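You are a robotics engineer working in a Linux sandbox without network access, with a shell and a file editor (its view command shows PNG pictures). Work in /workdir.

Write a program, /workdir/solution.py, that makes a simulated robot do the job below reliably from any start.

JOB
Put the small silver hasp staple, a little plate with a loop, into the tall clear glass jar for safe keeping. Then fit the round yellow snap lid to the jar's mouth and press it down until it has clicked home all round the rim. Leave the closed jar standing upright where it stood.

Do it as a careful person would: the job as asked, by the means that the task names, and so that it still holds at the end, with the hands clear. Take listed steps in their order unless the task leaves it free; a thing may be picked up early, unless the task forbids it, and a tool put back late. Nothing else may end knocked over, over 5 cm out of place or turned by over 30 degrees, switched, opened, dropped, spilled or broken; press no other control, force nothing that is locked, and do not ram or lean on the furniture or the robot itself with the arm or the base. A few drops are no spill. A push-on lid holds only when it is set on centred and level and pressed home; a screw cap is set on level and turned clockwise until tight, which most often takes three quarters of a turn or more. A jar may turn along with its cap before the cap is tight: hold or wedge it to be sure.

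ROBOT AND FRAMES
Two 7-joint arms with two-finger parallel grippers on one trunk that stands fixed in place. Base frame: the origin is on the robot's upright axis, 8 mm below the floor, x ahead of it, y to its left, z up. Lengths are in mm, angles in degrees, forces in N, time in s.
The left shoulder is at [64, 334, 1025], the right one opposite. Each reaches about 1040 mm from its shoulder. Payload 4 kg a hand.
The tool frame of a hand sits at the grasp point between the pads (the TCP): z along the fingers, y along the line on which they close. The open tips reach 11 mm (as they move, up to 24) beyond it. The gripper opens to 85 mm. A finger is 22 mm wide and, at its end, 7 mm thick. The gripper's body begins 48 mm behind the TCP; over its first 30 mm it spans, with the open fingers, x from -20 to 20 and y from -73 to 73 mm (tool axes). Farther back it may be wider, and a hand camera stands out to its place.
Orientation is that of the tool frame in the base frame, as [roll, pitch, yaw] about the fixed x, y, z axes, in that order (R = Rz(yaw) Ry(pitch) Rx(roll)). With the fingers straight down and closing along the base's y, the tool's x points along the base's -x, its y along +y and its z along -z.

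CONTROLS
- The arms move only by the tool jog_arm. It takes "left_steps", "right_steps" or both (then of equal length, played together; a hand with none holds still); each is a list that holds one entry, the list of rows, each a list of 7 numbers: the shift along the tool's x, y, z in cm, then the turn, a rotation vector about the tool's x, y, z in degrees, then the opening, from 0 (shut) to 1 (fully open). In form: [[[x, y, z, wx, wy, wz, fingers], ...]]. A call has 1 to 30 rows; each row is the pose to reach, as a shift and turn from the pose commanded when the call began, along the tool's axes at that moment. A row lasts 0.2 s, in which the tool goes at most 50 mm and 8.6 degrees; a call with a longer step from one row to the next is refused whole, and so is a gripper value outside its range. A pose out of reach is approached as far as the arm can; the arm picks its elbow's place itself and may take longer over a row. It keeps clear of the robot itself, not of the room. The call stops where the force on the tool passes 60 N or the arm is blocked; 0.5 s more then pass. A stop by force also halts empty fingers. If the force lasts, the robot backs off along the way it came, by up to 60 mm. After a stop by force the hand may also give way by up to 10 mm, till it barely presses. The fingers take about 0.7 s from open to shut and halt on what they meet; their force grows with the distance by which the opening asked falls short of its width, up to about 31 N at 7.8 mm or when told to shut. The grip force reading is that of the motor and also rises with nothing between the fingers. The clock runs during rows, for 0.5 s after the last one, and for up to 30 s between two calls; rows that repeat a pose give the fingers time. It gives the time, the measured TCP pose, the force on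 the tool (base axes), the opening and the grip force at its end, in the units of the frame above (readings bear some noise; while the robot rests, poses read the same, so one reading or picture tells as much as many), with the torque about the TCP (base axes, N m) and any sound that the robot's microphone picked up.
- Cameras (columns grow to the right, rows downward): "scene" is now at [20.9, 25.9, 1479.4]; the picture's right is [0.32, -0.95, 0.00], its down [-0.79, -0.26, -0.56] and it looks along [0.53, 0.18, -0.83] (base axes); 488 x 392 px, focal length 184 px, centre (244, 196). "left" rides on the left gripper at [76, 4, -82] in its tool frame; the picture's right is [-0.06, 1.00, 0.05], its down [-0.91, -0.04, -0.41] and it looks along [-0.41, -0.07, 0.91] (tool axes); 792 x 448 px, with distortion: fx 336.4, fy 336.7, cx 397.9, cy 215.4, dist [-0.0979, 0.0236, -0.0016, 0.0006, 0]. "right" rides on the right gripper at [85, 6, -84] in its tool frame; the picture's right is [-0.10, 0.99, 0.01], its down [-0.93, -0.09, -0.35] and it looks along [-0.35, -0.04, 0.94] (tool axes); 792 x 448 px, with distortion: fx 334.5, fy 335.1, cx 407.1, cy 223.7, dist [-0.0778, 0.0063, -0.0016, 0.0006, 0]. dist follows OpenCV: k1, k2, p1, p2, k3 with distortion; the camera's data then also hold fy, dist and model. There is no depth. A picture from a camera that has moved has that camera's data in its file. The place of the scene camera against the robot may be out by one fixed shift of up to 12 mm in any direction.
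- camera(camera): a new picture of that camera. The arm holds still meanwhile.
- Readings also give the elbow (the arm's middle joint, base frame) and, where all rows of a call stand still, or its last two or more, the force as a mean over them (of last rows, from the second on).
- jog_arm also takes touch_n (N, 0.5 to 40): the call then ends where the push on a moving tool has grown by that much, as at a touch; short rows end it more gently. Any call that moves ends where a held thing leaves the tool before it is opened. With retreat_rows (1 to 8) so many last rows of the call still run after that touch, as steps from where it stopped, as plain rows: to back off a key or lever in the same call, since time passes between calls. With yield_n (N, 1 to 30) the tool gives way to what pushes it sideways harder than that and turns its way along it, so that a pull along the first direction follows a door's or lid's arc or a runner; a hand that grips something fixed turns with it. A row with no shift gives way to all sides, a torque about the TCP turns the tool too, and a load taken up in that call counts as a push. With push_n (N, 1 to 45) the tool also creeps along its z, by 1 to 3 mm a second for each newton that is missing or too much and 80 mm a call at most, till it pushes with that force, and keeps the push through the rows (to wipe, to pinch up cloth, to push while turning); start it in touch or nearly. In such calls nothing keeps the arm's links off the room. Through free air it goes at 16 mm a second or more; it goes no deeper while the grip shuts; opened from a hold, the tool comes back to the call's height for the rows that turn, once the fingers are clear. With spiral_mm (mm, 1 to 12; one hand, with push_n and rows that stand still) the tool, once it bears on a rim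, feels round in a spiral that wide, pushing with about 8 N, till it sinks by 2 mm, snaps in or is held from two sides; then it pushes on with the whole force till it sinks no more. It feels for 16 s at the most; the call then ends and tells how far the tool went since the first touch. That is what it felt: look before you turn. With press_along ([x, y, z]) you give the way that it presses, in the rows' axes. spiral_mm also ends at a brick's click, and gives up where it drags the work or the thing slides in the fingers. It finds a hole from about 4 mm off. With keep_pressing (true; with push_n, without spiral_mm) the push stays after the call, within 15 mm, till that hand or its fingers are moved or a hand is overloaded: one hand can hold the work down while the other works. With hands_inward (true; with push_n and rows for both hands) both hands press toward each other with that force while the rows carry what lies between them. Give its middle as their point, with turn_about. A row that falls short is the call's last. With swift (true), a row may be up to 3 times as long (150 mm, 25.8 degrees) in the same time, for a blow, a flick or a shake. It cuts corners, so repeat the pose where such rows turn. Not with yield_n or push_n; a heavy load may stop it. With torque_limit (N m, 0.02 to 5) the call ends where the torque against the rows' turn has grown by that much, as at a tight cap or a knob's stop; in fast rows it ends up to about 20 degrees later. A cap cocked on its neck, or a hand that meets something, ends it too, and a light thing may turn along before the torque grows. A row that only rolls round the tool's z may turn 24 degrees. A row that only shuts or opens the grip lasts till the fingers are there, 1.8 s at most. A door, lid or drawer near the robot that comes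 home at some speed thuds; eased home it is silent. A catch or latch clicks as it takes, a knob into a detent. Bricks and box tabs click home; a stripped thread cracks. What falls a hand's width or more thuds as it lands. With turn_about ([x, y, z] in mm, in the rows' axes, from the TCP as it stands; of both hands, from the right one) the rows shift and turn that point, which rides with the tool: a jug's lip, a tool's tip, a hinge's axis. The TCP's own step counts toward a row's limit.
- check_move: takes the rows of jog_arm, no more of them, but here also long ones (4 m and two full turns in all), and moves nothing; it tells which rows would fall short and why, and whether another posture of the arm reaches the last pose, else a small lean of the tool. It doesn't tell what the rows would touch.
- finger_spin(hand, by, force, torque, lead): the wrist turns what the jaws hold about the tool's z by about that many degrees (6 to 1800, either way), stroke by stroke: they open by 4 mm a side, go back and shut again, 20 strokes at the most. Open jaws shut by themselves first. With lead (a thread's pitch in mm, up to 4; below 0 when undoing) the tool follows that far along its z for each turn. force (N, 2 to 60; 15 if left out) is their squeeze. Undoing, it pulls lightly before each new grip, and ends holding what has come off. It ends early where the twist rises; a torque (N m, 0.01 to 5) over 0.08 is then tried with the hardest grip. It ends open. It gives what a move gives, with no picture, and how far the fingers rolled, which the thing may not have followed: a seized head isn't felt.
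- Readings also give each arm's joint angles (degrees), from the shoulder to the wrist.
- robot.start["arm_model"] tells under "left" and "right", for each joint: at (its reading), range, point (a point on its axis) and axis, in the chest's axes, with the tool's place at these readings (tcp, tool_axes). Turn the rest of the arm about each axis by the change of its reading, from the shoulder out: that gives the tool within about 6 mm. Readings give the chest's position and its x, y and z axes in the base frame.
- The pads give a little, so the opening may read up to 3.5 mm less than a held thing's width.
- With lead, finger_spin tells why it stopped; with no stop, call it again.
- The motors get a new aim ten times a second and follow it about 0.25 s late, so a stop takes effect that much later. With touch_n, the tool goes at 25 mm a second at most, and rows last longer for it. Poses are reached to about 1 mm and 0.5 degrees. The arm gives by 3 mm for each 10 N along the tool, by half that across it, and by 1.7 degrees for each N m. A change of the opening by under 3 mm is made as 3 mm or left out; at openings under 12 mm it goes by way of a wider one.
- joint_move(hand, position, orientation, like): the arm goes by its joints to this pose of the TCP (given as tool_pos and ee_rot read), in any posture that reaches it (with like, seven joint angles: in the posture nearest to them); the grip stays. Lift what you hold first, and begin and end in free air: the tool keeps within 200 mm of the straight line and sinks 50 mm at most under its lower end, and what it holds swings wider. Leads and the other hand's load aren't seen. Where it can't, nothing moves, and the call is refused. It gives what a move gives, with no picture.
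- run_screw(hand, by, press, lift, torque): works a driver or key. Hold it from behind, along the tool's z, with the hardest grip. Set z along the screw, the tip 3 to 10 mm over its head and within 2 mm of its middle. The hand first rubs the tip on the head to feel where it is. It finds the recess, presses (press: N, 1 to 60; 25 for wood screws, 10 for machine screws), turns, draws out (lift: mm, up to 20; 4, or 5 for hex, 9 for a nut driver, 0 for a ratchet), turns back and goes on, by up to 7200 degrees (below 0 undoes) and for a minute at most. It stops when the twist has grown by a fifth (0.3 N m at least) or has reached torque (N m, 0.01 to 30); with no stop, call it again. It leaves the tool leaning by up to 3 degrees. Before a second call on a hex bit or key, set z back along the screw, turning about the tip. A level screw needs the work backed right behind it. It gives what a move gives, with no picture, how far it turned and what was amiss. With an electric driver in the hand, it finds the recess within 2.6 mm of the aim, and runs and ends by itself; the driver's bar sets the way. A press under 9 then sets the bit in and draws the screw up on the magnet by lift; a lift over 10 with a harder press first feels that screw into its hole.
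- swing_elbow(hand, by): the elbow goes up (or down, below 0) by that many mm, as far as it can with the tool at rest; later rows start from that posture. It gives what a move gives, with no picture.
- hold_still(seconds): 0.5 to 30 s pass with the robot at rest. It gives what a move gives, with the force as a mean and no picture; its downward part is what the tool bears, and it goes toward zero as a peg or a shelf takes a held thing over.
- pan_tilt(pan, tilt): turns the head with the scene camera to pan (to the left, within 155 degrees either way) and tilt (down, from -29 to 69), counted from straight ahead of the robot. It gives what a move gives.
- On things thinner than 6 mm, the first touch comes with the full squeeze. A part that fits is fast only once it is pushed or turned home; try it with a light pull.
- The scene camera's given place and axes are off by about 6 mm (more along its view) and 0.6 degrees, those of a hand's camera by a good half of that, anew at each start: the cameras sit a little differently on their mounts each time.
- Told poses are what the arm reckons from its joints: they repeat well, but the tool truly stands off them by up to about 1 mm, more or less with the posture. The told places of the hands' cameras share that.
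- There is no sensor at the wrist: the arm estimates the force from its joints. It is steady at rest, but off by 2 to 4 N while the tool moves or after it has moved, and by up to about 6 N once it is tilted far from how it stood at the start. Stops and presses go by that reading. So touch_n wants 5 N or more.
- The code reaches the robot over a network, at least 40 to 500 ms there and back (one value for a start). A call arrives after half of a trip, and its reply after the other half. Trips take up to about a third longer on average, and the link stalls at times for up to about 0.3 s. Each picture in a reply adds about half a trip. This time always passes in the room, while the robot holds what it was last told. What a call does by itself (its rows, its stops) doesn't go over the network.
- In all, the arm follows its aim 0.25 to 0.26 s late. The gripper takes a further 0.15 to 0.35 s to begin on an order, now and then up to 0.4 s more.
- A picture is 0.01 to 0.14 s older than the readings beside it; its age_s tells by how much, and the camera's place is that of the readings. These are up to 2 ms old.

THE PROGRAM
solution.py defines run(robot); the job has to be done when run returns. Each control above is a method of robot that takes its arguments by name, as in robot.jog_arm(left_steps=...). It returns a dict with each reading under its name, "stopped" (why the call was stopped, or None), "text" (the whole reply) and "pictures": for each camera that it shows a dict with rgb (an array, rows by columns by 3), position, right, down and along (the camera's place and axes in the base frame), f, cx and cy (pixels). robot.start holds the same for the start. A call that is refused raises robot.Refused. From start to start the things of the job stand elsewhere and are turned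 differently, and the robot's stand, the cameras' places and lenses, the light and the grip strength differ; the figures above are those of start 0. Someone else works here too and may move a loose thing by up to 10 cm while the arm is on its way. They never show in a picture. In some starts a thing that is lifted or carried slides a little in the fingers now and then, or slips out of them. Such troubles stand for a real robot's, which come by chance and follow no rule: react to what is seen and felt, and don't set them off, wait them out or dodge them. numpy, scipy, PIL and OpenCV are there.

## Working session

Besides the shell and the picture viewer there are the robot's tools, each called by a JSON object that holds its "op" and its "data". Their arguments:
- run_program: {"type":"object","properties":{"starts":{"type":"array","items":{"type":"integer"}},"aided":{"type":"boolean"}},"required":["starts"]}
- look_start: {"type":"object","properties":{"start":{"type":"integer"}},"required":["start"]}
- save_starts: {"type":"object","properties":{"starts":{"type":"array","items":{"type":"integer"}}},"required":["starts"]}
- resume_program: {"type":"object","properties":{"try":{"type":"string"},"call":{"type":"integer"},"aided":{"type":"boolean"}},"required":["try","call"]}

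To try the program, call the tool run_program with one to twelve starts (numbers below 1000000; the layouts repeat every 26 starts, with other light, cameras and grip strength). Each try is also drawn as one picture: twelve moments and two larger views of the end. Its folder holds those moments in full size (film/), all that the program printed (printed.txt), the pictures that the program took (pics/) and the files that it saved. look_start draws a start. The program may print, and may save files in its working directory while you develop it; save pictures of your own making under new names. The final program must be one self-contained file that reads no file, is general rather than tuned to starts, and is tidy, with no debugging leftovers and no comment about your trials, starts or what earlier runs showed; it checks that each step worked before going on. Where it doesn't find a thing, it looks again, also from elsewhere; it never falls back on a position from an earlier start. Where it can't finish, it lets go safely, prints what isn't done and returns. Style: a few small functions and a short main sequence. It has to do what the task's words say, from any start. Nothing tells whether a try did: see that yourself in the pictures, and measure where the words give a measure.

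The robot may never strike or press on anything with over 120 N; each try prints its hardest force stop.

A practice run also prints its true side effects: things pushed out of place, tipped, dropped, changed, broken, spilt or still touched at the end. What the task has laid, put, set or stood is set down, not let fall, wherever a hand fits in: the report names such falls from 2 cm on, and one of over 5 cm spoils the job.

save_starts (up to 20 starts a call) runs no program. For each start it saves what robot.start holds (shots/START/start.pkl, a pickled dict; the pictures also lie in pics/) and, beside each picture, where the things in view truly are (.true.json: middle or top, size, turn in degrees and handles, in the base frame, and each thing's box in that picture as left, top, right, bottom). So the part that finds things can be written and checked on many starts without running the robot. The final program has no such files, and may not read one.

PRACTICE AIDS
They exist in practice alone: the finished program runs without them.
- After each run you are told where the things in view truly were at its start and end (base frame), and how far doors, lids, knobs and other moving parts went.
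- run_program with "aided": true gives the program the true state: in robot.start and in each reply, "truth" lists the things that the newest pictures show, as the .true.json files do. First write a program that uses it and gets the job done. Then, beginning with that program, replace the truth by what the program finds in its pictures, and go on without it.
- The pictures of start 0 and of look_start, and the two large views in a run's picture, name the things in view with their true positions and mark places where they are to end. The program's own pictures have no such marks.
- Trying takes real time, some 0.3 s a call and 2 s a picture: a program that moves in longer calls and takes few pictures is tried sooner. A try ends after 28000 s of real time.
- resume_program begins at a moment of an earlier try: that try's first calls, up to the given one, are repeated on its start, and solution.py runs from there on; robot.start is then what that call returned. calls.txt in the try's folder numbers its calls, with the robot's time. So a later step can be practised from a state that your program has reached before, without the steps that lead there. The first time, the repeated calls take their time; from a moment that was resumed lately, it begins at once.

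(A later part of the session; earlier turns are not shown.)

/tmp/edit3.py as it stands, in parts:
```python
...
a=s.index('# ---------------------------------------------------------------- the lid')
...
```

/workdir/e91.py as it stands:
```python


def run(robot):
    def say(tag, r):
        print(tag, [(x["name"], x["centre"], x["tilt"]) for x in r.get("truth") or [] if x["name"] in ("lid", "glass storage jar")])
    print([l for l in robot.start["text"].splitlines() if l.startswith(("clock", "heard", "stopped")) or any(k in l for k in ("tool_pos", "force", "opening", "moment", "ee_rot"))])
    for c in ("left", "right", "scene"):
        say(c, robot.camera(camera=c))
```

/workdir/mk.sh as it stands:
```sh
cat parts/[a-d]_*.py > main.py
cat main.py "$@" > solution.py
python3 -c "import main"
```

```bash
cd /workdir; for d in 093_start52029 094_start52052; do echo == $d; sed 's/ \[[ 0-9-]*\]$//' runs/$d/log.txt | awk '/^[0-9]/{f=($2 ~ /ease/)} f' | grep -o "F \[[^]]*\]" | sed 's/.*, //; s/\]//' | sort -n | tail -3 | tr '\n' ' '; echo; done; sh mk.sh; wc -l solution.py; awk 'length>120' solution.py | wc -l; grep -n "open(\|pickle\|truth\|_log" solution.py; python3 -m pyflakes solution.py 2>&1 | head; cp solution.py solution_095.py; cat parts/b_vision.py
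```

```text
== 093_start52029
19.2 19.7 31.1 
== 094_start52052
17.0 17.1 17.4 
969 solution.py
0
python3.13: No module named pyflakes
# ---------------------------------------------------------------- pictures

class View:
    """A hand camera's picture, with corrections to the camera's place and a mask over the hands."""

    def __init__(self, hand, picture, poses, jaws, mount):
        self.picture, self.mount, self.nudge = picture, mount, np.zeros(3)
        self.colour = np.log(picture["rgb"].astype(np.float32) + 12)
        self.grey, self.sheen = self.colour.mean(2), self.colour @ np.c_[BRIGHT, 1.5 * BLUE]
        self.free = np.zeros(self.grey.shape, np.float32)
        self.free[3:-3, 3:-3] = 1
        for other in HANDS:
            (self.mask_fingers if other == hand else self.mask_hand)(poses[other], jaws[other])

    def mask_fingers(self, pose, jaws):
        half, tip = jaws / 2, tip_reach(jaws)
        outline = [(14, half - 4, tip + 4), (14, half + 15, tip + 4), (14, half - 4, tip - 45),
                   (24, half + 38, tip - 45), (24, 76, -50), (24, 0, -50)]
        for side in (-1, 1):
            finger = np.array([(x * face, y * side, z) for x, y, z in outline for face in (-1, 1)])
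            pixels = self.project(pose[0] + finger @ pose[1].T)
            cv2.fillConvexPoly(self.free, cv2.convexHull(pixels.astype(np.int32)), 0)

    def mask_hand(self, pose, jaws):
        middles, radii = hand_balls(pose, jaws)
        eye, axes = self.place()
        for pixel, radius, depth in zip(self.project(middles), radii, (middles - eye) @ axes[2]):
            if depth > 2 * radius:
                cv2.circle(self.free, pixel.astype(int).tolist(), int(1.3 * radius * self.picture["f"] / depth), 0, -1)

    def place(self):
        told = np.array([self.picture[name] for name in ("right", "down", "along")])
        turn = Rotation.from_rotvec(self.mount[3:], degrees=True).as_matrix()
        return self.picture["position"] + self.mount[:3] @ told + self.nudge, turn @ told

    def project(self, points):
        eye, axes = self.place()
        x, y, z = np.moveaxis((points - eye) @ axes.T, -1, 0)
        x, y = x / np.maximum(z, 1), y / np.maximum(z, 1)
        lens = self.picture
        k1, k2, p1, p2, k3 = lens["dist"]
        r2 = np.minimum(x * x + y * y, 4)
        gain = 1 + r2 * (k1 + r2 * (k2 + r2 * k3)) + np.clip(2 * (p1 * y + p2 * x), -0.1, 0.1)
        return np.stack([lens["f"] * (x * gain + p2 * r2) + lens["cx"],
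                         lens["fy"] * (y * gain + p1 * r2) + lens["cy"]], -1) - 0.5

    def read(self, image, pixels):
        return (cv2.remap(image, pixels, None, cv2.INTER_LINEAR, borderMode=cv2.BORDER_REPLICATE),
                cv2.remap(self.free, pixels, None, cv2.INTER_NEAREST))

    def sample(self, image, points):
        """The image's values at these points of the room, and whether each is in sight."""
        return self.read(image, self.project(points).astype(np.float32))


def blur(image, sigma):
    return cv2.GaussianBlur(image, (0, 0), sigma)


@lru_cache(maxsize=24)
def edge_ways(view, sigma):
    """Cosine and sine of twice the direction of the edge at each pixel, fading where there is no clear edge."""
    down, across = np.gradient(blur(view.sheen, 0.62 * sigma), axis=(0, 1))
    moments = np.stack([down ** 2 - across ** 2, -2 * down * across, down ** 2 + across ** 2], -1)
    moments = blur(moments[:, :, 0] + moments[:, :, 1], sigma)
    return moments[..., :2] / (moments[..., 2:] + (0.03 / sigma) ** 2)


def texture(view, points, sigma=0.7):
    flat, seen = view.sample(blur(view.grey, sigma), points)
    detail = blur(flat, 0.8) - blur(flat, 4)
    return detail / np.sqrt(blur(detail ** 2, 3) + 1e-5) * seen, seen


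def agreement(views, points):
    """Near 1 where the views show the same texture at a level sheet of points, else near 0."""
    maps, seen = np.array([texture(view, points, 2) for view in views]).swapaxes(0, 1)
    power = (maps ** 2).sum(0)
    return blur(maps.sum(0) ** 2 - power, 4) / (blur((seen.sum(0) - 1) * power, 4) + 0.3)


def vertex(before, peak, after):
    return 0.5 * (before - after) / (before - 2 * peak + after - 1e-9)


def match_patches(views, middle, step=1.5, wide=22, slack=9):
    """Patches of bench seen twice: both views' numbers and where each view puts the patch."""
    points = grid(middle, WORK_HALF, step)
    maps, seen = zip(*(texture(view, points) for view in views))
    eyes = np.array([view.place()[0] for view in views])
    for row, col in product(*(range(wide, size - wide, 20) for size in points.shape[:2])):
        window, spot = np.s_[row - wide:row + wide + 1, col - wide:col + wide + 1], points[row, col]
        nearest = [k for k in np.argsort(np.linalg.norm(eyes - spot, axis=1)) if seen[k][window].all()]
        for a, b in ((a, b) for n, a in enumerate(nearest[:2]) for b in nearest[n + 1:]):
            fit = cv2.matchTemplate(maps[b][window], maps[a][window][slack:-slack, slack:-slack], cv2.TM_CCOEFF_NORMED)
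            i, j = np.unravel_index(fit.argmax(), fit.shape)
            if fit[i, j] > 0.6 and 0 < min(i, j) and max(i, j) < 2 * slack:
                shift = [i + vertex(*fit[i - 1:i + 2, j]) - slack, j + vertex(*fit[i, j - 1:j + 2]) - slack, 0]
                yield a, b, spot, spot + step * np.array(shift)


def calibrate(views, mounts, middle, doubt):
    """Adjust the cameras' places until the views agree on the bench top; return its height."""
    matches = list(match_patches(views, middle))
    if len(matches) < 30:
        raise Setback("the bench top can't be made out")
    pairs = np.array([match[:2] for match in matches])
    rise = np.zeros(1)
    unknowns = [rise, *mounts.values(), *(view.nudge for view in views)]
    spread = np.r_[doubt, [2.5, 2.5, 3.5, 0.3, 0.3, 0.3] * 2, [0.4] * 3 * len(views)]

    def places():
        return [np.array(part)[pairs] for part in zip(*(view.place() for view in views))]

    def misfit(values):
        for unknown, part in zip(unknowns, np.split(values, np.cumsum([len(u) for u in unknowns]))):
            unknown[:] = part
        eyes, axes = places()
        ways = np.einsum("npij,npi->npj", axes, rays)
        hits = eyes + ways * (middle[2] + rise - eyes[..., 2:]) / ways[..., 2:]
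        gaps = (hits[:, 0, :2] - hits[:, 1, :2]) / 0.5
        size = (gaps ** 2).sum(1, keepdims=True) + 1e-9
        return np.r_[(gaps * np.sqrt(np.log1p(size) / size)).ravel(), values / spread]

    old_eyes, old_axes = places()
    rays = np.einsum("npij,npj->npi", old_axes, np.array([match[2:] for match in matches]) - old_eyes)
    misfit(least_squares(misfit, np.concatenate(unknowns), x_scale=spread, ftol=1e-4, max_nfev=40).x)
    return middle[2] + rise[0]


# ---------------------------------------------------------------- finding things

def jar_evidence(view, feet, band):
    """How much darker the glass is than its background along both upright outlines."""
    way = view.place()[0] - feet
    swing = np.degrees(np.arccos(JAR_RADIUS / np.maximum(span(way), JAR_RADIUS)))
    axis = feet[:, None] + np.linspace(22, JAR_HEIGHT - 6, int(50 / band))[:, None] * UP
    total = weight = 0
    for side in (-1, 1):
        out = unit(bearing(way) + side * swing)[:, None]
        outer, seen = view.sample(view.grey, axis + (JAR_RADIUS + band) * out)
        inner, also = view.sample(view.grey, axis + (JAR_RADIUS - band) * out)
        seen = seen * also * (span(way) > JAR_RADIUS + 15)[:, None]
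        total += (np.clip((outer - inner) / 0.2, -1, 1) * seen).mean(1) / 2
        weight += seen.mean(1) / 2
    return total, weight


def lid_evidence(view, feet, band):
    """How much yellower the lid is than what shows just beyond its edge."""
    out = unit(np.arange(0, 360, 5 * max(band, 1)))
    near = (view.place()[0] - feet) @ out.T > LID_RADIUS + 10
    axis = feet[:, None] + np.where(near, PLUG_HEIGHT, LID_HEIGHT - 1)[..., None] * UP
    yellow = view.colour @ (0.5 * BRIGHT - BLUE)
    outer, seen = view.sample(yellow, axis + (LID_RADIUS + band) * out)
    inner, also = view.sample(yellow, axis + (LID_RADIUS - band) * out)
    return (np.tanh((inner - outer) / 0.25) * seen * also).mean(1), (seen * also).mean(1)


def staple_outline(lie):
    """The four edges of the staple's plate and both halves of its loop, as rows of points about its foot."""
    arc = 13 * UP + 9 * np.roll(unit(np.arange(0, 91, 30)), 1, axis=1)
    half = [np.linspace((-12, 11, 1), (12, 11, 1), 6), np.linspace((15, -8, 1), (15, 8, 1), 6),
            np.vstack([(0, 9, 4), (0, 9, 8.5), arc])]
    lines = np.vstack([half, np.multiply(half, (-1, -1, 1))])
    lines = lines @ Rotation.from_euler("zx", lie, degrees=True).as_matrix().T
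    return lines + (0.8 - lines[..., 2].min()) * UP


def staple_evidence(outline, view, poses, band):
    """How well the picture's edges run along each line of the outline; a pose is foot and yaw."""
    axes = np.stack(np.broadcast_arrays(unit(poses[:, 3]), unit(poses[:, 3] + 90), UP), 1)
    pixels = view.project(poses[:, None, None, :3] + outline @ axes[:, None]).astype(np.float32)
    middles = (pixels[:, :, 1:] + pixels[:, :, :-1]).reshape(len(poses), -1, 2) / 2
    across, down = np.moveaxis(np.diff(pixels, axis=2).reshape(middles.shape), -1, 0)
    width = band * view.picture["f"] / np.linalg.norm(view.place()[0] - poses[0, :3])
    edges, seen = view.read(edge_ways(view, max(round(4 * width) / 4, 0.75)), middles)
    along = edges[..., 0] * (across ** 2 - down ** 2) + edges[..., 1] * 2 * across * down
    length = across ** 2 + down ** 2
    share = seen / (length + 0.2 * length.mean(1, keepdims=True) + 1e-6)
    return (share * [along, length]).reshape(2, len(poses), len(outline), -1).mean(3)


def search(views, evidence, pose, half, step, bands):
    """The pose with the best evidence, evenly spread over its parts, and its score; sought on ever finer grids."""
    best = -1
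    for band in bands:
        poses = grid(pose, half, step).reshape(-1, len(pose))
        total, weight = np.atleast_3d(np.hstack([np.sum([evidence(view, batch, band) for view in views], 0)
                                                 for batch in np.array_split(poses, len(poses) // 8000 + 1)]))
        uneven = (total - weight * (total.sum(1) / (weight.sum(1) + 1e-6))[:, None]).std(1)
        scores = (total.mean(1) - uneven) / (weight.mean(1) + 0.15 * len(views))
        pose, best = poses[scores.argmax()], max(best, scores.max())
        half, step = np.minimum(half, step), np.divide(step, 2)
    return pose, best


def match_lid(views, foot, half):
    return search(views, lid_evidence, foot, half, 5, (4, 3, 2, 1.2, 0.8))


def spot_lid(views, foot, half=(10, 10, 15)):
    """The foot of a lid that should be right under both cameras."""
    foot, score = match_lid(views, foot, half)
    if score < 0.3:
        raise Setback("the lid is not seen under the hands")
    return foot


def seal_shows(view, foot):
    """Whether a close view shows the grey seal within the lid's outline: then it lies upside down."""
    arc = unit(bearing(view.place()[0] - foot) + np.arange(-40, 41, 4))
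    points = foot + LID_HEIGHT * UP + np.arange(36, LID_RADIUS - 2, 0.5)[:, None, None] * arc
    yellow = view.sample(view.colour @ -BLUE, points)[0].mean(1)
    return yellow.min() < 0.72 * yellow[:6].mean()


def refit_staple(views, staple, half):
    evidence = partial(staple_evidence, staple_outline(staple.lie))
    pose, score = search(views, evidence, [*staple.foot, staple.yaw], half, (2, 2, 3, 12), (1, 0.85, 0.85))
    return Staple(score, pose[:3], pose[3], staple.lie)


def fit_staple(views, foot, half):
    fits = [refit_staple(views, Staple(0, foot, 0, lie), (*half, 180 if any(lie) else 90)) for lie in STAPLE_LIES]
    return max(fits, key=lambda staple: staple.score)


def small_things(views, points):
    """Near 1 at the middle of each small round spot on the bench that is shaded, bluish or shiny."""
    details, seen = [], []
    for view in views:
        flat, free = view.sample(blur(view.sheen, 0.7), points)
        coarse = ndimage.median_filter(blur(flat, 1)[1::3, 1::3], (11, 11, 1))
        details.append(flat - cv2.resize(coarse, flat.shape[1::-1]))
        seen.append(cv2.erode(free, np.ones((9, 9)))[..., None])
    details, seen = np.array(details), np.array(seen)
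    mean = (details * seen).sum(0) / (seen.sum(0) + 1e-6)
    change = (abs(details - mean) * seen).sum(0) / (seen.sum(0) + 0.5)
    odd = np.minimum(abs(mean[..., 0]) + 0.5 * change[..., 0] + 0.7 * np.maximum(mean[..., 1], 0), 0.35)
    (xx, xy), (_, yy) = map(np.gradient, np.gradient(blur(odd, 6)))
    return -250 * (xx + yy + np.hypot(xx - yy, 2 * xy))
```

{"op": "run_program", "data": {"starts": [52058,52059,52060,52061,52062,52063,52064,52065,52066,52067,52068,52069]}}

```text
start 52058: the program ran to its end; ended at 310 s after 121 calls; force stops 0; side effects: none; picture: runs/095_start52058/film.png
truly, at the start (base frame, mm): hasp staple middle [715.0, 16.0, 797.0], turned 72.0 degrees; glass storage jar middle [680.0, 170.0, 868.0], turned 99.0 degrees; lid middle [662.0, -127.0, 799.0], turned -59.0 degrees
truly, at the end (base frame, mm): hasp staple middle [678.0, 172.0, 802.0], turned 74.0 degrees; glass storage jar middle [680.0, 171.0, 868.0], turned 98.0 degrees; lid middle [680.0, 171.0, 953.0], turned -60.0 degrees; steel backing bar middle [843.0, 598.0, 799.0], turned -87.0 degrees; black hinge middle [883.0, -561.0, 790.0], turned -144.0 degrees; hinge leaf middle [895.0, -576.0, 792.0], turned to -17.8 degrees (shut 0.0, open -180.0); sheet offcut middle [913.0, -547.0, 792.0], turned -95.0 degrees; hinge leaf middle [927.0, -560.0, 790.0], turned to 0.0 degrees (shut 0.0, open -180.0); hinge leaf middle [930.0, -582.0, 801.0], turned to 0.0 degrees (shut 0.0, open -180.0); black hinge middle [929.0, -561.0, 787.0], turned -127.0 degrees; black hinge middle [931.0, -584.0, 799.0], turned -136.0 degrees; hinge leaf middle [932.0, -611.0, 797.0], turned to 0.0 degrees (shut 0.0, open -180.0); black hinge middle [932.0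, -611.0, 793.0], turned -144.0 degrees; hinge leaf middle [947.0, -595.0, 796.0], turned to -45.2 degrees (shut 0.0, open -180.0); black hinge middle [946.0, -594.0, 787.0], turned -153.0 degrees; small tin middle [630.0, 802.0, 816.0], turned -87.0 degrees
truly, parts that move: hinge leaf turns from 0 (shut) to -180 (open) degrees: 0 at the start, 0 to 0 on the way, 0 at the end; hinge leaf turns from 0 (shut) to -180 (open) degrees: 0 at the start, 0 to 0 on the way, 0 at the end; hinge leaf turns from 0 (shut) to -180 (open) degrees: -86.8 at the start, -86.8 to -86.8 on the way, -86.8 at the end; hinge leaf turns from 0 (shut) to -180 (open) degrees: -14.4 at the start, -14.4 to -14.4 on the way, -14.4 at the end; hinge leaf turns from 0 (shut) to -180 (open) degrees: 0 at the start, 0 to 0 on the way, 0 at the end; hinge leaf turns from 0 (shut) to -180 (open) degrees: -58.8 at the start, -58.8 to -58.8 on the way, -58.8 at the end; hinge leaf turns from 0 (shut) to -180 (open) degrees: 0 at the start, 0 to 0 on the way, 0 at the end; hinge leaf turns from 0 (shut) to -180 (open) degrees: -17.8 at the start, -17.8 to -17.8 on the way, -17.8 at the end
stow_staple: the staple is not seen where it was sought
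Done: the staple is in the jar and the lid has snapped home.

start 52059: the program ran to its end; ended at 298 s after 121 calls; force stops 0; side effects: none; picture: runs/095_start52059/film.png
truly, at the start (base frame, mm): hasp staple middle [813.0, 90.0, 781.0], turned -28.0 degrees; glass storage jar middle [715.0, 57.0, 852.0], turned -66.0 degrees
truly, at the end (base frame, mm): hasp staple middle [694.0, 62.0, 786.0], turned 21.0 degrees; glass storage jar middle [715.0, 57.0, 852.0], turned -66.0 degrees; steel backing bar middle [873.0, 603.0, 783.0], turned -87.0 degrees; black hinge middle [926.0, -556.0, 774.0], turned -143.0 degrees; hinge leaf middle [937.0, -570.0, 777.0], turned to -19.7 degrees (shut 0.0, open -180.0); sheet offcut middle [954.0, -540.0, 776.0], turned -94.0 degrees; hinge leaf middle [969.0, -553.0, 774.0], turned to 0.0 degrees (shut 0.0, open -180.0); hinge leaf middle [972.0, -576.0, 786.0], turned to 0.0 degrees (shut 0.0, open -180.0); small tin middle [657.0, 806.0, 800.0], turned -87.0 degrees; black hinge middle [974.0, -578.0, 784.0], turned -136.0 degrees; black hinge middle [971.0, -555.0, 772.0], turned -126.0 degrees; lid middle [715.0, 57.0, 937.0], turned -104.0 degrees; hinge leaf middle [989.0, -589.0, 780.0], turned to -46.3 degrees (shut 0.0, open -180.0)
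truly, parts that move: hinge leaf turns from 0 (shut) to -180 (open) degrees: 0 at the start, 0 to 0 on the way, 0 at the end; hinge leaf turns from 0 (shut) to -180 (open) degrees: 0 at the start, 0 to 0 on the way, 0 at the end; hinge leaf turns from 0 (shut) to -180 (open) degrees: -14.5 at the start, -14.5 to -14.5 on the way, -14.5 at the end; hinge leaf turns from 0 (shut) to -180 (open) degrees: -58.9 at the start, -58.9 to -58.9 on the way, -58.9 at the end; hinge leaf turns from 0 (shut) to -180 (open) degrees: -86.8 at the start, -86.8 to -86.8 on the way, -86.8 at the end; hinge leaf turns from 0 (shut) to -180 (open) degrees: 0 at the start, 0 to 0 on the way, 0 at the end; hinge leaf turns from 0 (shut) to -180 (open) degrees: 0 at the start, 0 to 0 on the way, 0 at the end; hinge leaf turns from 0 (shut) to -180 (open) degrees: 0 at the start, 0 to 0 on the way, 0 at the end
Done: the staple is in the jar and the lid has snapped home.

start 52060: the program ran to its end; ended at 241 s after 99 calls; force stops 0; side effects: none; picture: runs/095_start52060/film.png
truly, at the start (base frame, mm): hasp staple middle [661.0, 178.0, 790.0], turned 2.0 degrees; glass storage jar middle [699.0, 2.0, 862.0], turned -57.0 degrees; lid middle [617.0, -139.0, 792.0], turned -67.0 degrees
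truly, at the end (base frame, mm): hasp staple middle [706.0, -1.0, 795.0], turned 63.0 degrees; glass storage jar middle [699.0, 2.0, 862.0], turned -57.0 degrees; steel backing bar middle [806.0, 579.0, 793.0], turned -87.0 degrees; sheet offcut middle [868.0, -566.0, 785.0], turned -95.0 degrees; rivet snap middle [965.0, -541.0, 794.0], turned 151.0 degrees; small tin middle [594.0, 785.0, 810.0], turned -87.0 degrees; front bolt guide middle [1022.0, -468.0, 828.0], slid to 41.4 (shut 29.0, open 85.0); spare bolt guide middle [1024.0, -529.0, 841.0], turned -67.0 degrees; spare bolt guide middle [994.0, -438.0, 785.0], turned 168.0 degrees; front bolt guide middle [1026.0, -549.0, 835.0], slid to 46.4 (shut 29.0, open 85.0); front bolt guide middle [1026.0, -478.0, 813.0], slid to 29.0 (shut 29.0, open 85.0); spare bolt guide middle [971.0, -599.0, 785.0], turned -57.0 degrees; spare bolt guide middle [1017.0, -392.0, 785.0], turned 8.0 degrees; spare bolt guide middle [1045.0, -454.0, 817.0], turned -9.0 degrees; sliding bolt middle [1057.0, -510.0, 833.0], turned 171.0 degrees
truly, parts that move: hinge leaf turns from 0 (shut) to -180 (open) degrees: 0 at the start, 0 to 0 on the way, 0 at the end; hinge leaf turns from 0 (shut) to -180 (open) degrees: -86.8 at the start, -86.8 to -86.8 on the way, -86.8 at the end; hinge leaf turns from 0 (shut) to -180 (open) degrees: -13.9 at the start, -13.9 to -13.9 on the way, -13.9 at the end; hinge leaf turns from 0 (shut) to -180 (open) degrees: 0 at the start, 0 to 0 on the way, 0 at the end; hinge leaf turns from 0 (shut) to -180 (open) degrees: 0 at the start, 0 to 0 on the way, 0 at the end; hinge leaf turns from 0 (shut) to -180 (open) degrees: 0 at the start, 0 to 0 on the way, 0 at the end; hinge leaf turns from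 0 (shut) to -180 (open) degrees: 0 at the start, 0 to 0 on the way, 0 at the end; front bolt guide slides from 29 (shut) to 85 (open) mm: 41.4 at the start, 29 to 46.4 on the way, 29 at the end
Done: the staple is in the jar and the lid has snapped home.

start 52061: the program ran to its end; ended at 330 s after 124 calls; force stops 0; side effects: none; picture: runs/095_start52061/film.png
truly, at the start (base frame, mm): hasp staple middle [747.0, 303.0, 795.0], turned 11.0 degrees; glass storage jar middle [777.0, 157.0, 866.0], turned -143.0 degrees
truly, at the end (base frame, mm): hasp staple middle [781.0, 155.0, 800.0], turned 76.0 degrees; glass storage jar middle [776.0, 158.0, 866.0], turned -143.0 degrees; steel backing bar middle [866.0, 575.0, 797.0], turned -86.0 degrees; lid middle [776.0, 158.0, 951.0], turned -88.0 degrees; punched disc middle [845.0, 267.0, 784.0], turned -49.0 degrees; old punched disc middle [861.0, 278.0, 784.0], turned -90.0 degrees; punched disc middle [883.0, 283.0, 784.0], turned -9.0 degrees; small tin middle [648.0, 774.0, 814.0], turned -86.0 degrees; old punched disc middle [861.0, 254.0, 784.0], turned -24.0 degrees; black hinge middle [935.0, -583.0, 787.0], turned -142.0 degrees; hinge leaf middle [936.0, -585.0, 785.0], turned to 0.0 degrees (shut 0.0, open -180.0); hinge leaf middle [946.0, -598.0, 790.0], turned to -18.6 degrees (shut 0.0, open -180.0); sheet offcut middle [963.0, -568.0, 789.0], turned -94.0 degrees; black hinge middle [947.0, -599.0, 785.0], turned -144.0 degrees; hinge leaf middle [978.0, -580.0, 787.0], turned to 0.0 degrees (shut 0.0, open -180.0); hinge leaf middle [981.0, -603.0, 799.0], turned to 0.0 degrees (shut 0.0, open -180.0)
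truly, parts that move: hinge leaf turns from 0 (shut) to -180 (open) degrees: 0 at the start, 0 to 0 on the way, 0 at the end; hinge leaf turns from 0 (shut) to -180 (open) degrees: 0 at the start, 0 to 0 on the way, 0 at the end; hinge leaf turns from 0 (shut) to -180 (open) degrees: -14.5 at the start, -14.5 to -14.5 on the way, -14.5 at the end; hinge leaf turns from 0 (shut) to -180 (open) degrees: -86.8 at the start, -86.8 to -86.8 on the way, -86.8 at the end; hinge leaf turns from 0 (shut) to -180 (open) degrees: -18.6 at the start, -18.6 to -18.6 on the way, -18.6 at the end; hinge leaf turns from 0 (shut) to -180 (open) degrees: 0 at the start, 0 to 0 on the way, 0 at the end; hinge leaf turns from 0 (shut) to -180 (open) degrees: 0 at the start, 0 to 0 on the way, 0 at the end; hinge leaf turns from 0 (shut) to -180 (open) degrees: 0 at the start, 0 to 0 on the way, 0 at the end
stow_staple: the fingers did not meet the bench at the expected height
Done: the staple is in the jar and the lid has snapped home.

start 52062: the program ran to its end; ended at 279 s after 116 calls; force stops 0; side effects: none; picture: runs/095_start52062/film.png
truly, at the start (base frame, mm): hasp staple middle [720.0, 273.0, 789.0], turned 49.0 degrees; glass storage jar middle [725.0, 112.0, 860.0], turned -136.0 degrees
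truly, at the end (base frame, mm): hasp staple middle [720.0, 109.0, 794.0], turned 75.0 degrees; glass storage jar middle [724.0, 112.0, 860.0], turned -136.0 degrees; steel backing bar middle [808.0, 590.0, 792.0], turned -88.0 degrees; black hinge middle [766.0, -599.0, 785.0], turned -150.0 degrees; sheet offcut middle [857.0, -556.0, 783.0], turned -96.0 degrees; lid middle [724.0, 112.0, 945.0], turned -88.0 degrees; punched disc middle [812.0, 237.0, 779.0], turned -25.0 degrees; rivet snap middle [954.0, -531.0, 793.0], turned 150.0 degrees; front bolt guide middle [1012.0, -459.0, 826.0], slid to 41.4 (shut 29.0, open 85.0); spare bolt guide middle [1013.0, -520.0, 839.0], turned -68.0 degrees; spare bolt guide middle [984.0, -429.0, 783.0], turned -13.0 degrees; front bolt guide middle [1015.0, -540.0, 833.0], slid to 46.4 (shut 29.0, open 85.0); spare bolt guide middle [959.0, -589.0, 783.0], turned -58.0 degrees; small tin middle [599.0, 799.0, 808.0], turned -88.0 degrees; front bolt guide middle [1016.0, -469.0, 811.0], slid to 29.0 (shut 29.0, open 85.0); spare bolt guide middle [1035.0, -446.0, 815.0], turned -10.0 degrees
truly, parts that move: hinge leaf turns from 0 (shut) to -180 (open) degrees: -86.8 at the start, -86.8 to -86.8 on the way, -86.8 at the end; hinge leaf turns from 0 (shut) to -180 (open) degrees: 0 at the start, 0 to 0 on the way, 0 at the end; hinge leaf turns from 0 (shut) to -180 (open) degrees: -14.2 at the start, -14.2 to -14.2 on the way, -14.2 at the end; hinge leaf turns from 0 (shut) to -180 (open) degrees: 0 at the start, 0 to 0 on the way, 0 at the end; hinge leaf turns from 0 (shut) to -180 (open) degrees: 0 at the start, 0 to 0 on the way, 0 at the end; hinge leaf turns from 0 (shut) to -180 (open) degrees: 0 at the start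, 0 to 0 on the way, 0 at the end; hinge leaf turns from 0 (shut) to -180 (open) degrees: 0 at the start, 0 to 0 on the way, 0 at the end; hinge leaf turns from 0 (shut) to -180 (open) degrees: 0 at the start, 0 to 0 on the way, 0 at the end
stow_staple: the staple was not heard to land
Done: the staple is in the jar and the lid has snapped home.

start 52063: the program ran to its end; ended at 388 s after 142 calls; force stops 0; side effects: none; picture: runs/095_start52063/film.png
truly, at the start (base frame, mm): hasp staple middle [712.0, 135.0, 786.0], turned -56.0 degrees; glass storage jar middle [591.0, -30.0, 857.0], turned -179.0 degrees
truly, at the end (base frame, mm): hasp staple middle [601.0, -35.0, 791.0], turned -125.0 degrees; glass storage jar middle [591.0, -30.0, 857.0], turned -178.0 degrees; steel backing bar middle [829.0, 557.0, 788.0], turned -90.0 degrees; sheet offcut middle [850.0, -590.0, 780.0], turned -98.0 degrees; hinge leaf middle [866.0, -626.0, 790.0], turned to 0.0 degrees (shut 0.0, open -180.0); black hinge middle [868.0, -628.0, 788.0], turned -139.0 degrees; small tin middle [624.0, 770.0, 805.0], turned -90.0 degrees; rivet snap middle [948.0, -568.0, 790.0], turned 149.0 degrees; front bolt guide middle [1007.0, -497.0, 823.0], slid to 41.4 (shut 29.0, open 85.0); spare bolt guide middle [1007.0, -557.0, 836.0], turned -69.0 degrees; spare bolt guide middle [981.0, -466.0, 780.0], turned -15.0 degrees; front bolt guide middle [1011.0, -507.0, 808.0], slid to 29.0 (shut 29.0, open 85.0); front bolt guide middle [1009.0, -578.0, 830.0], slid to 46.4 (shut 29.0, open 85.0); spare bolt guide middle [1005.0, -421.0, 780.0], turned 6.0 degrees; spare bolt guide middle [1031.0, -484.0, 812.0], turned -11.0 degrees; rivet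 middle [993.0, -350.0, 777.0], turned -83.0 degrees
truly, parts that move: hinge leaf turns from 0 (shut) to -180 (open) degrees: -86.7 at the start, -86.7 to -86.7 on the way, -86.7 at the end; hinge leaf turns from 0 (shut) to -180 (open) degrees: 0 at the start, 0 to 0 on the way, 0 at the end; hinge leaf turns from 0 (shut) to -180 (open) degrees: 0 at the start, 0 to 0 on the way, 0 at the end; hinge leaf turns from 0 (shut) to -180 (open) degrees: -14.2 at the start, -14.2 to -14.2 on the way, -14.2 at the end; front bolt guide slides from 29 (shut) to 85 (open) mm: 41.4 at the start, 29 to 46.4 on the way, 46.4 at the end; left drawer slides from 0 (shut) to 330 (open) mm: 0 at the start, 0 to 0 on the way, 0 at the end; hinge leaf turns from 0 (shut) to -180 (open) degrees: 0 at the start, 0 to 0 on the way, 0 at the end; hinge leaf turns from 0 (shut) to -180 (open) degrees: 0 at the start, 0 to 0 on the way, 0 at the end
stow_staple: the staple is not seen where it was sought
Done: the staple is in the jar and the lid has snapped home.

start 52064: the program ran to its end; ended at 305 s after 122 calls; force stops 0; side effects: none; picture: runs/095_start52064/film.png
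truly, at the start (base frame, mm): hasp staple middle [696.0, 297.0, 798.0], turned 58.0 degrees; glass storage jar middle [759.0, 12.0, 869.0], turned -14.0 degrees
truly, at the end (base frame, mm): hasp staple middle [770.0, 5.0, 803.0], turned 64.0 degrees; glass storage jar middle [759.0, 12.0, 869.0], turned -15.0 degrees; steel backing bar middle [817.0, 614.0, 801.0], turned -83.0 degrees; black hinge middle [833.0, -620.0, 796.0], turned -44.0 degrees; hinge leaf middle [850.0, -602.0, 796.0], turned to 0.0 degrees (shut 0.0, open -180.0); hinge leaf middle [839.0, -613.0, 792.0], turned to -58.9 degrees (shut 0.0, open -180.0); black hinge middle [853.0, -603.0, 793.0], turned -132.0 degrees; black hinge middle [857.0, -647.0, 795.0], turned -26.0 degrees; hinge leaf middle [859.0, -642.0, 788.0], turned to -53.9 degrees (shut 0.0, open -180.0); hinge leaf middle [925.0, -556.0, 794.0], turned to 0.0 degrees (shut 0.0, open -180.0); black hinge middle [927.0, -556.0, 792.0], turned -105.0 degrees; black hinge middle [940.0, -540.0, 790.0], turned -139.0 degrees; hinge leaf middle [942.0, -542.0, 788.0], turned to 0.0 degrees (shut 0.0, open -180.0); hinge leaf middle [936.0, -598.0, 803.0], turned to 0.0 degrees (shut 0.0, open -180.0); black hinge middle [937.0, -600.0, 800.0], turned -112.0 degrees; hinge leaf middle [953.0, -554.0, 793.0], turned to -17.3 degrees (shut 0.0, open -180.0)
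truly, parts that move: hinge leaf turns from 0 (shut) to -180 (open) degrees: 0 at the start, 0 to 0 on the way, 0 at the end; hinge leaf turns from 0 (shut) to -180 (open) degrees: 0 at the start, 0 to 0 on the way, 0 at the end; hinge leaf turns from 0 (shut) to -180 (open) degrees: -14.5 at the start, -14.5 to -14.5 on the way, -14.5 at the end; hinge leaf turns from 0 (shut) to -180 (open) degrees: -58.9 at the start, -58.9 to -58.9 on the way, -58.9 at the end; hinge leaf turns from 0 (shut) to -180 (open) degrees: -86.8 at the start, -86.8 to -86.8 on the way, -86.8 at the end; hinge leaf turns from 0 (shut) to -180 (open) degrees: 0 at the start, 0 to 0 on the way, 0 at the end; hinge leaf turns from 0 (shut) to -180 (open) degrees: 0 at the start, 0 to 0 on the way, 0 at the end; hinge leaf turns from 0 (shut) to -180 (open) degrees: 0 at the start, 0 to 0 on the way, 0 at the end
Done: the staple is in the jar and the lid has snapped home.

start 52065: the program ran to its end; ended at 334 s after 147 calls; force stops 0; side effects: none; picture: runs/095_start52065/film.png
truly, at the start (base frame, mm): hasp staple middle [872.0, 35.0, 791.0], turned -174.0 degrees; glass storage jar middle [763.0, -179.0, 862.0], turned -79.0 degrees
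truly, at the end (base frame, mm): hasp staple middle [779.0, -188.0, 796.0], turned -126.0 degrees; glass storage jar middle [764.0, -179.0, 862.0], turned -78.0 degrees; lid middle [764.0, -179.0, 947.0], turned -63.0 degrees; small tin middle [780.0, 631.0, 810.0], turned -96.0 degrees; steel backing bar middle [960.0, 397.0, 794.0], turned -96.0 degrees
truly, parts that move: kitchen scale tare button slides from 0 (shut) to 2 (open) mm: -0 at the start, -0 to -0 on the way, -0 at the end; left drawer slides from 0 (shut) to 330 (open) mm: 0 at the start, 0 to 0 on the way, 0 at the end; hinge leaf turns from 0 (shut) to -180 (open) degrees: 0 at the start, 0 to 0 on the way, 0 at the end; front bolt guide slides from 29 (shut) to 85 (open) mm: 41.4 at the start, 29.2 to 84 on the way, 41.4 at the end; rear bolt guide slides from -85 (shut) to -21 (open) mm: -72.1 at the start, -72.1 to -72.1 on the way, -72.1 at the end; hinge leaf turns from 0 (shut) to -180 (open) degrees: 0 at the start, 0 to 0 on the way, 0 at the end; hinge leaf turns from 0 (shut) to -180 (open) degrees: 0 at the start, 0 to 0 on the way, 0 at the end; hinge leaf turns from 0 (shut) to -180 (open) degrees: 0 at the start, 0 to 0 on the way, 0 at the end
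Done: the staple is in the jar and the lid has snapped home.

start 52066: the program ran to its end; ended at 239 s after 101 calls; force stops 0; side effects: none; picture: runs/095_start52066/film.png
truly, at the start (base frame, mm): hasp staple middle [746.0, 101.0, 794.0], turned 71.0 degrees; glass storage jar middle [748.0, -51.0, 865.0], turned -40.0 degrees
truly, at the end (base frame, mm): hasp staple middle [761.0, -59.0, 799.0], turned 61.0 degrees; glass storage jar middle [748.0, -51.0, 865.0], turned -40.0 degrees; steel backing bar middle [877.0, 486.0, 797.0], turned -94.0 degrees; small tin middle [689.0, 714.0, 813.0], turned -94.0 degrees; spare bolt guide middle [950.0, -546.0, 788.0], turned 161.0 degrees; front bolt guide middle [975.0, -579.0, 831.0], slid to 41.4 (shut 29.0, open 85.0); rivet snap middle [910.0, -645.0, 798.0], turned 145.0 degrees; rivet middle [971.0, -432.0, 785.0], turned -87.0 degrees; spare bolt guide middle [978.0, -503.0, 788.0], turned 1.0 degrees; front bolt guide middle [977.0, -589.0, 816.0], slid to 29.0 (shut 29.0, open 85.0); lid middle [748.0, -51.0, 950.0], turned -86.0 degrees; spare bolt guide middle [999.0, -568.0, 820.0], turned -16.0 degrees; sliding bolt middle [1005.0, -624.0, 837.0], turned 165.0 degrees; ball-pein hammer middle [938.0, -479.0, 796.0], turned 35.0 degrees; sliding bolt middle [1015.0, -615.0, 815.0], turned 94.0 degrees; rivet middle [1017.0, -468.0, 785.0], turned 54.0 degrees
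truly, parts that move: hinge leaf turns from 0 (shut) to -180 (open) degrees: 0 at the start, 0 to 0 on the way, 0 at the end; hinge leaf turns from 0 (shut) to -180 (open) degrees: 0 at the start, 0 to 0 on the way, 0 at the end; hinge leaf turns from 0 (shut) to -180 (open) degrees: -87.4 at the start, -87.4 to -87.4 on the way, -87.4 at the end; front bolt guide slides from 29 (shut) to 85 (open) mm: 41.4 at the start, 29 to 41.4 on the way, 29 at the end; hinge leaf turns from 0 (shut) to -180 (open) degrees: -17.6 at the start, -17.6 to -17.6 on the way, -17.6 at the end; hinge leaf turns from 0 (shut) to -180 (open) degrees: 0 at the start, 0 to 0 on the way, 0 at the end; hinge leaf turns from 0 (shut) to -180 (open) degrees: 0 at the start, 0 to 0 on the way, 0 at the end; hinge leaf turns from 0 (shut) to -180 (open) degrees: 0 at the start, 0 to 0 on the way, 0 at the end
Done: the staple is in the jar and the lid has snapped home.

start 52067: the program ran to its end; ended at 346 s after 124 calls; force stops 0; side effects: none; picture: runs/095_start52067/film.png
truly, at the start (base frame, mm): hasp staple middle [834.0, 14.0, 795.0], turned 70.0 degrees; glass storage jar middle [775.0, 97.0, 866.0], turned 85.0 degrees
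truly, at the end (base frame, mm): hasp staple middle [783.0, 106.0, 800.0], turned 70.0 degrees; glass storage jar middle [775.0, 97.0, 866.0], turned 85.0 degrees; small tin middle [781.0, 670.0, 814.0], turned -97.0 degrees; steel backing bar middle [956.0, 432.0, 798.0], turned -97.0 degrees; lid middle [775.0, 97.0, 951.0], turned -97.0 degrees; old punched disc middle [847.0, 207.0, 785.0], turned -65.0 degrees; punched disc middle [839.0, 189.0, 785.0], turned 31.0 degrees; old punched disc middle [870.0, 210.0, 785.0], turned -28.0 degrees; rivet middle [1003.0, -488.0, 786.0], turned -90.0 degrees; spare bolt guide middle [976.0, -602.0, 789.0], turned -22.0 degrees; spare bolt guide middle [1006.0, -560.0, 789.0], turned -2.0 degrees; old punched disc middle [855.0, 171.0, 785.0], turned -56.0 degrees
truly, parts that move: kitchen scale tare button slides from 0 (shut) to 2 (open) mm: -0 at the start, -0 to -0 on the way, -0 at the end; hinge leaf turns from 0 (shut) to -180 (open) degrees: 0 at the start, 0 to 0 on the way, 0 at the end; hinge leaf turns from 0 (shut) to -180 (open) degrees: -86.8 at the start, -86.8 to -86.8 on the way, -86.8 at the end; front bolt guide slides from 29 (shut) to 85 (open) mm: 41.4 at the start, 41.4 to 41.4 on the way, 41.4 at the end; hinge leaf turns from 0 (shut) to -180 (open) degrees: 0 at the start, 0 to 0 on the way, 0 at the end; left drawer slides from 0 (shut) to 330 (open) mm: 0 at the start, 0 to 0 on the way, 0 at the end
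stow_staple: the staple is not seen where it was sought
Done: the staple is in the jar and the lid has snapped home.

start 52068: the program ran to its end; ended at 276 s after 101 calls; force stops 0; side effects: none; picture: runs/095_start52068/film.png
truly, at the start (base frame, mm): hasp staple middle [744.0, 329.0, 791.0], turned -129.0 degrees; glass storage jar middle [778.0, 100.0, 863.0], turned -119.0 degrees
truly, at the end (base frame, mm): hasp staple middle [790.0, 93.0, 796.0], turned -109.0 degrees; glass storage jar middle [777.0, 99.0, 863.0], turned -119.0 degrees; steel backing bar middle [814.0, 591.0, 794.0], turned -84.0 degrees; hinge leaf middle [836.0, -614.0, 787.0], turned to 0.0 degrees (shut 0.0, open -180.0); hinge leaf middle [895.0, -581.0, 787.0], turned to 0.0 degrees (shut 0.0, open -180.0); black hinge middle [897.0, -581.0, 785.0], turned -106.0 degrees; black hinge middle [910.0, -565.0, 784.0], turned -141.0 degrees; hinge leaf middle [912.0, -567.0, 782.0], turned to 0.0 degrees (shut 0.0, open -180.0); hinge leaf middle [923.0, -580.0, 787.0], turned to -17.6 degrees (shut 0.0, open -180.0); sheet offcut middle [940.0, -550.0, 786.0], turned -92.0 degrees; black hinge middle [924.0, -581.0, 782.0], turned -143.0 degrees; lid middle [777.0, 99.0, 948.0], turned -97.0 degrees; black hinge middle [938.0, -600.0, 787.0], turned 1.0 degrees; hinge leaf middle [954.0, -562.0, 784.0], turned to 0.0 degrees (shut 0.0, open -180.0); hinge leaf middle [957.0, -582.0, 793.0], turned to 0.0 degrees (shut 0.0, open -180.0); small tin middle [591.0, 785.0, 811.0], turned -84.0 degrees
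truly, parts that move: hinge leaf turns from 0 (shut) to -180 (open) degrees: 0 at the start, 0 to 0 on the way, 0 at the end; hinge leaf turns from 0 (shut) to -180 (open) degrees: 0 at the start, 0 to 0 on the way, 0 at the end; hinge leaf turns from 0 (shut) to -180 (open) degrees: 0 at the start, 0 to 0 on the way, 0 at the end; hinge leaf turns from 0 (shut) to -180 (open) degrees: -86.9 at the start, -86.9 to -86.9 on the way, -86.9 at the end; hinge leaf turns from 0 (shut) to -180 (open) degrees: -58.3 at the start, -58.3 to -58.3 on the way, -58.3 at the end; hinge leaf turns from 0 (shut) to -180 (open) degrees: 0 at the start, 0 to 0 on the way, 0 at the end; hinge leaf turns from 0 (shut) to -180 (open) degrees: 0 at the start, 0 to 0 on the way, 0 at the end; hinge leaf turns from 0 (shut) to -180 (open) degrees: 0 at the start, 0 to 0 on the way, 0 at the end
Done: the staple is in the jar and the lid has snapped home.

start 52069: the program ran to its end; ended at 310 s after 121 calls; force stops 0; side effects: none; picture: runs/095_start52069/film.png
truly, at the start (base frame, mm): hasp staple middle [825.0, 279.0, 782.0], turned -18.0 degrees; glass storage jar middle [697.0, 202.0, 853.0], turned 17.0 degrees
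truly, at the end (base frame, mm): hasp staple middle [674.0, 207.0, 787.0], turned 78.0 degrees; glass storage jar middle [697.0, 202.0, 853.0], turned 17.0 degrees; lid middle [697.0, 202.0, 938.0], turned -91.0 degrees; old punched disc middle [838.0, 326.0, 771.0], turned -102.0 degrees; small tin middle [734.0, 731.0, 801.0], turned -92.0 degrees; steel backing bar middle [929.0, 508.0, 784.0], turned -92.0 degrees; old punched disc middle [900.0, 278.0, 772.0], turned -54.0 degrees; punched disc middle [919.0, 289.0, 771.0], turned -21.0 degrees; old punched disc middle [912.0, 278.0, 771.0], turned -28.0 degrees; punched disc middle [936.0, 311.0, 772.0], turned -63.0 degrees; old punched disc middle [932.0, 298.0, 771.0], turned -25.0 degrees; punched disc middle [948.0, 316.0, 771.0], turned -87.0 degrees; old punched disc middle [923.0, 277.0, 771.0], turned -91.0 degrees; old punched disc middle [920.0, 267.0, 772.0], turned -76.0 degrees; punched disc middle [888.0, 232.0, 771.0], turned -33.0 degrees; punched disc middle [949.0, 305.0, 771.0], turned -52.0 degrees
truly, parts that move: hinge leaf turns from 0 (shut) to -180 (open) degrees: 0 at the start, 0 to 0 on the way, 0 at the end; hinge leaf turns from 0 (shut) to -180 (open) degrees: -86.4 at the start, -86.4 to -86.4 on the way, -86.4 at the end; hinge leaf turns from 0 (shut) to -180 (open) degrees: 0 at the start, 0 to 0 on the way, 0 at the end; hinge leaf turns from 0 (shut) to -180 (open) degrees: 0 at the start, 0 to 0 on the way, 0 at the end; hinge leaf turns from 0 (shut) to -180 (open) degrees: 0 at the start, 0 to 0 on the way, 0 at the end; left drawer slides from 0 (shut) to 330 (open) mm: 0 at the start, 0 to 0 on the way, 0 at the end; front bolt guide slides from 29 (shut) to 85 (open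) mm: 41.4 at the start, 29 to 41.4 on the way, 29.2 at the end; rear bolt guide slides from -85 (shut) to -21 (open) mm: -72.1 at the start, -72.1 to -72.1 on the way, -72.1 at the end
stow_staple: the staple is not seen where it was sought
Done: the staple is in the jar and the lid has snapped home.
```

```bash
cd /workdir; cat ends.py; python3 ends.py 095; ls runs/095_start52062/pics | head -60; grep -v "jog_arm$\|camera$\|joint_move$" runs/095_*/calls.txt | head; cmp solution.py solution_095.py && echo same
```

```text
import glob,sys,cv2,numpy as np
T=[]
for f in sorted(glob.glob(f'runs/{sys.argv[1]}*/film.png')):
    im=cv2.resize(cv2.imread(f)[618:982,640:],(320,182),interpolation=cv2.INTER_AREA); cv2.putText(im,f.split('start')[1][:-9],(4,176),0,0.5,(255,255,255),2); T.append(im)
while len(T)%4: T.append(T[0]*0)
cv2.imwrite('tmp/a.png',np.vstack([np.hstack(T[i:i+4]) for i in range(0,len(T),4)]))
000_left.json
000_left.png
000_right.json
000_right.png
000_scene.json
000_scene.png
006_left.json
006_left.png
007_right.json
007_right.png
013_left.json
013_left.png
014_right.json
014_right.png
020_left.json
020_left.png
021_right.json
021_right.png
024_left.json
024_left.png
025_right.json
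025_right.png
028_left.json
028_left.png
038_left.json
038_left.png
039_right.json
039_right.png
042_left.json
042_left.png
043_right.json
043_right.png
053_left.json
053_left.png
054_right.json
054_right.png
060_left.json
060_left.png
061_right.json
061_right.png
067_left.json
067_left.png
068_right.json
068_right.png
075_left.json
075_left.png
076_right.json
076_right.png
081_left.json
081_left.png
082_right.json
082_right.png
087_left.json
087_left.png
088_right.json
088_right.png
090_left.json
090_left.png
091_right.json
091_right.png
same
```

View /workdir/tmp/a.png

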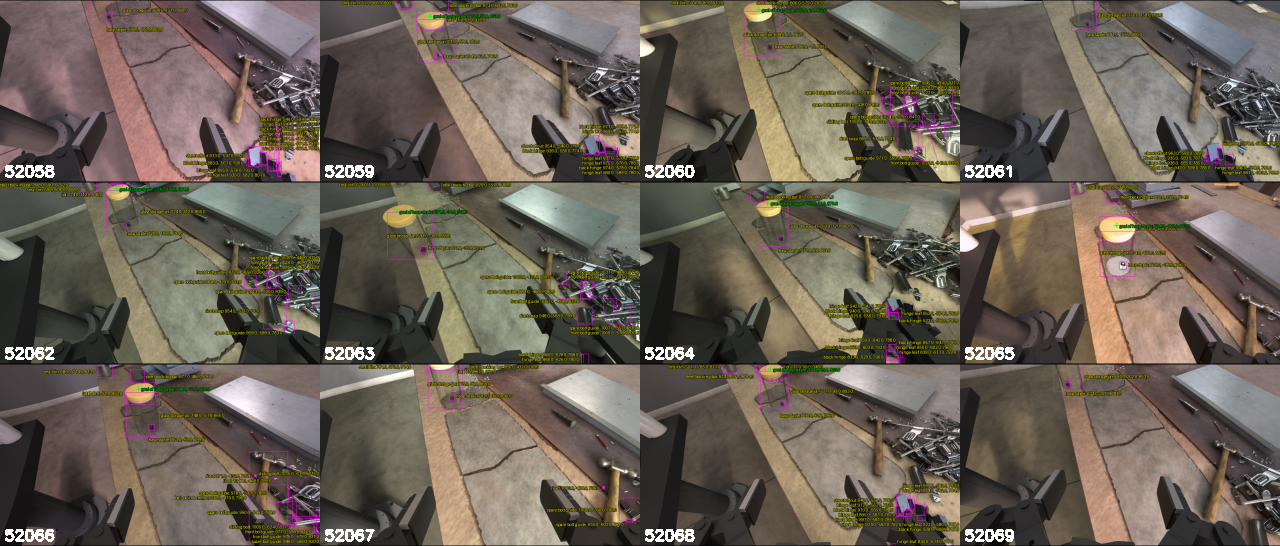

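```bash
cd /workdir; for s in 52060 52063 52064; do tail -4 runs/095_start$s/calls.txt | tr '\n' ';'; echo; done; sed -n 36,47p runs/095_start52062/calls.txt | tr '\n' ';'; python3 - <<'E'
import cv2,numpy as np
d='runs/095_start52062/pics/'
T=[cv2.resize(cv2.imread(d+f),(594,336),interpolation=cv2.INTER_AREA) for f in ('038_left.png','042_left.png')]
cv2.imwrite('tmp/a.png',np.hstack(T))
E
sh mk.sh e91.py
```

```text
96 236.5 s camera;97 236.8 s camera;98 237.8 s jog_arm;99 240.9 s jog_arm;
139 384.5 s camera;140 384.6 s camera;141 385.4 s jog_arm;142 388.4 s jog_arm;
119 300.8 s camera;120 301.0 s camera;121 302.0 s jog_arm;122 304.8 s jog_arm;
36 109.0 s joint_move;37 116.2 s joint_move;38 117.0 s jog_arm;39 117.0 s camera;40 117.2 s camera;41 124.4 s joint_move;42 131.9 s joint_move;43 132.7 s jog_arm;44 132.8 s camera;45 133.0 s camera;46 140.7 s joint_move;47 149.1 s joint_move;
```

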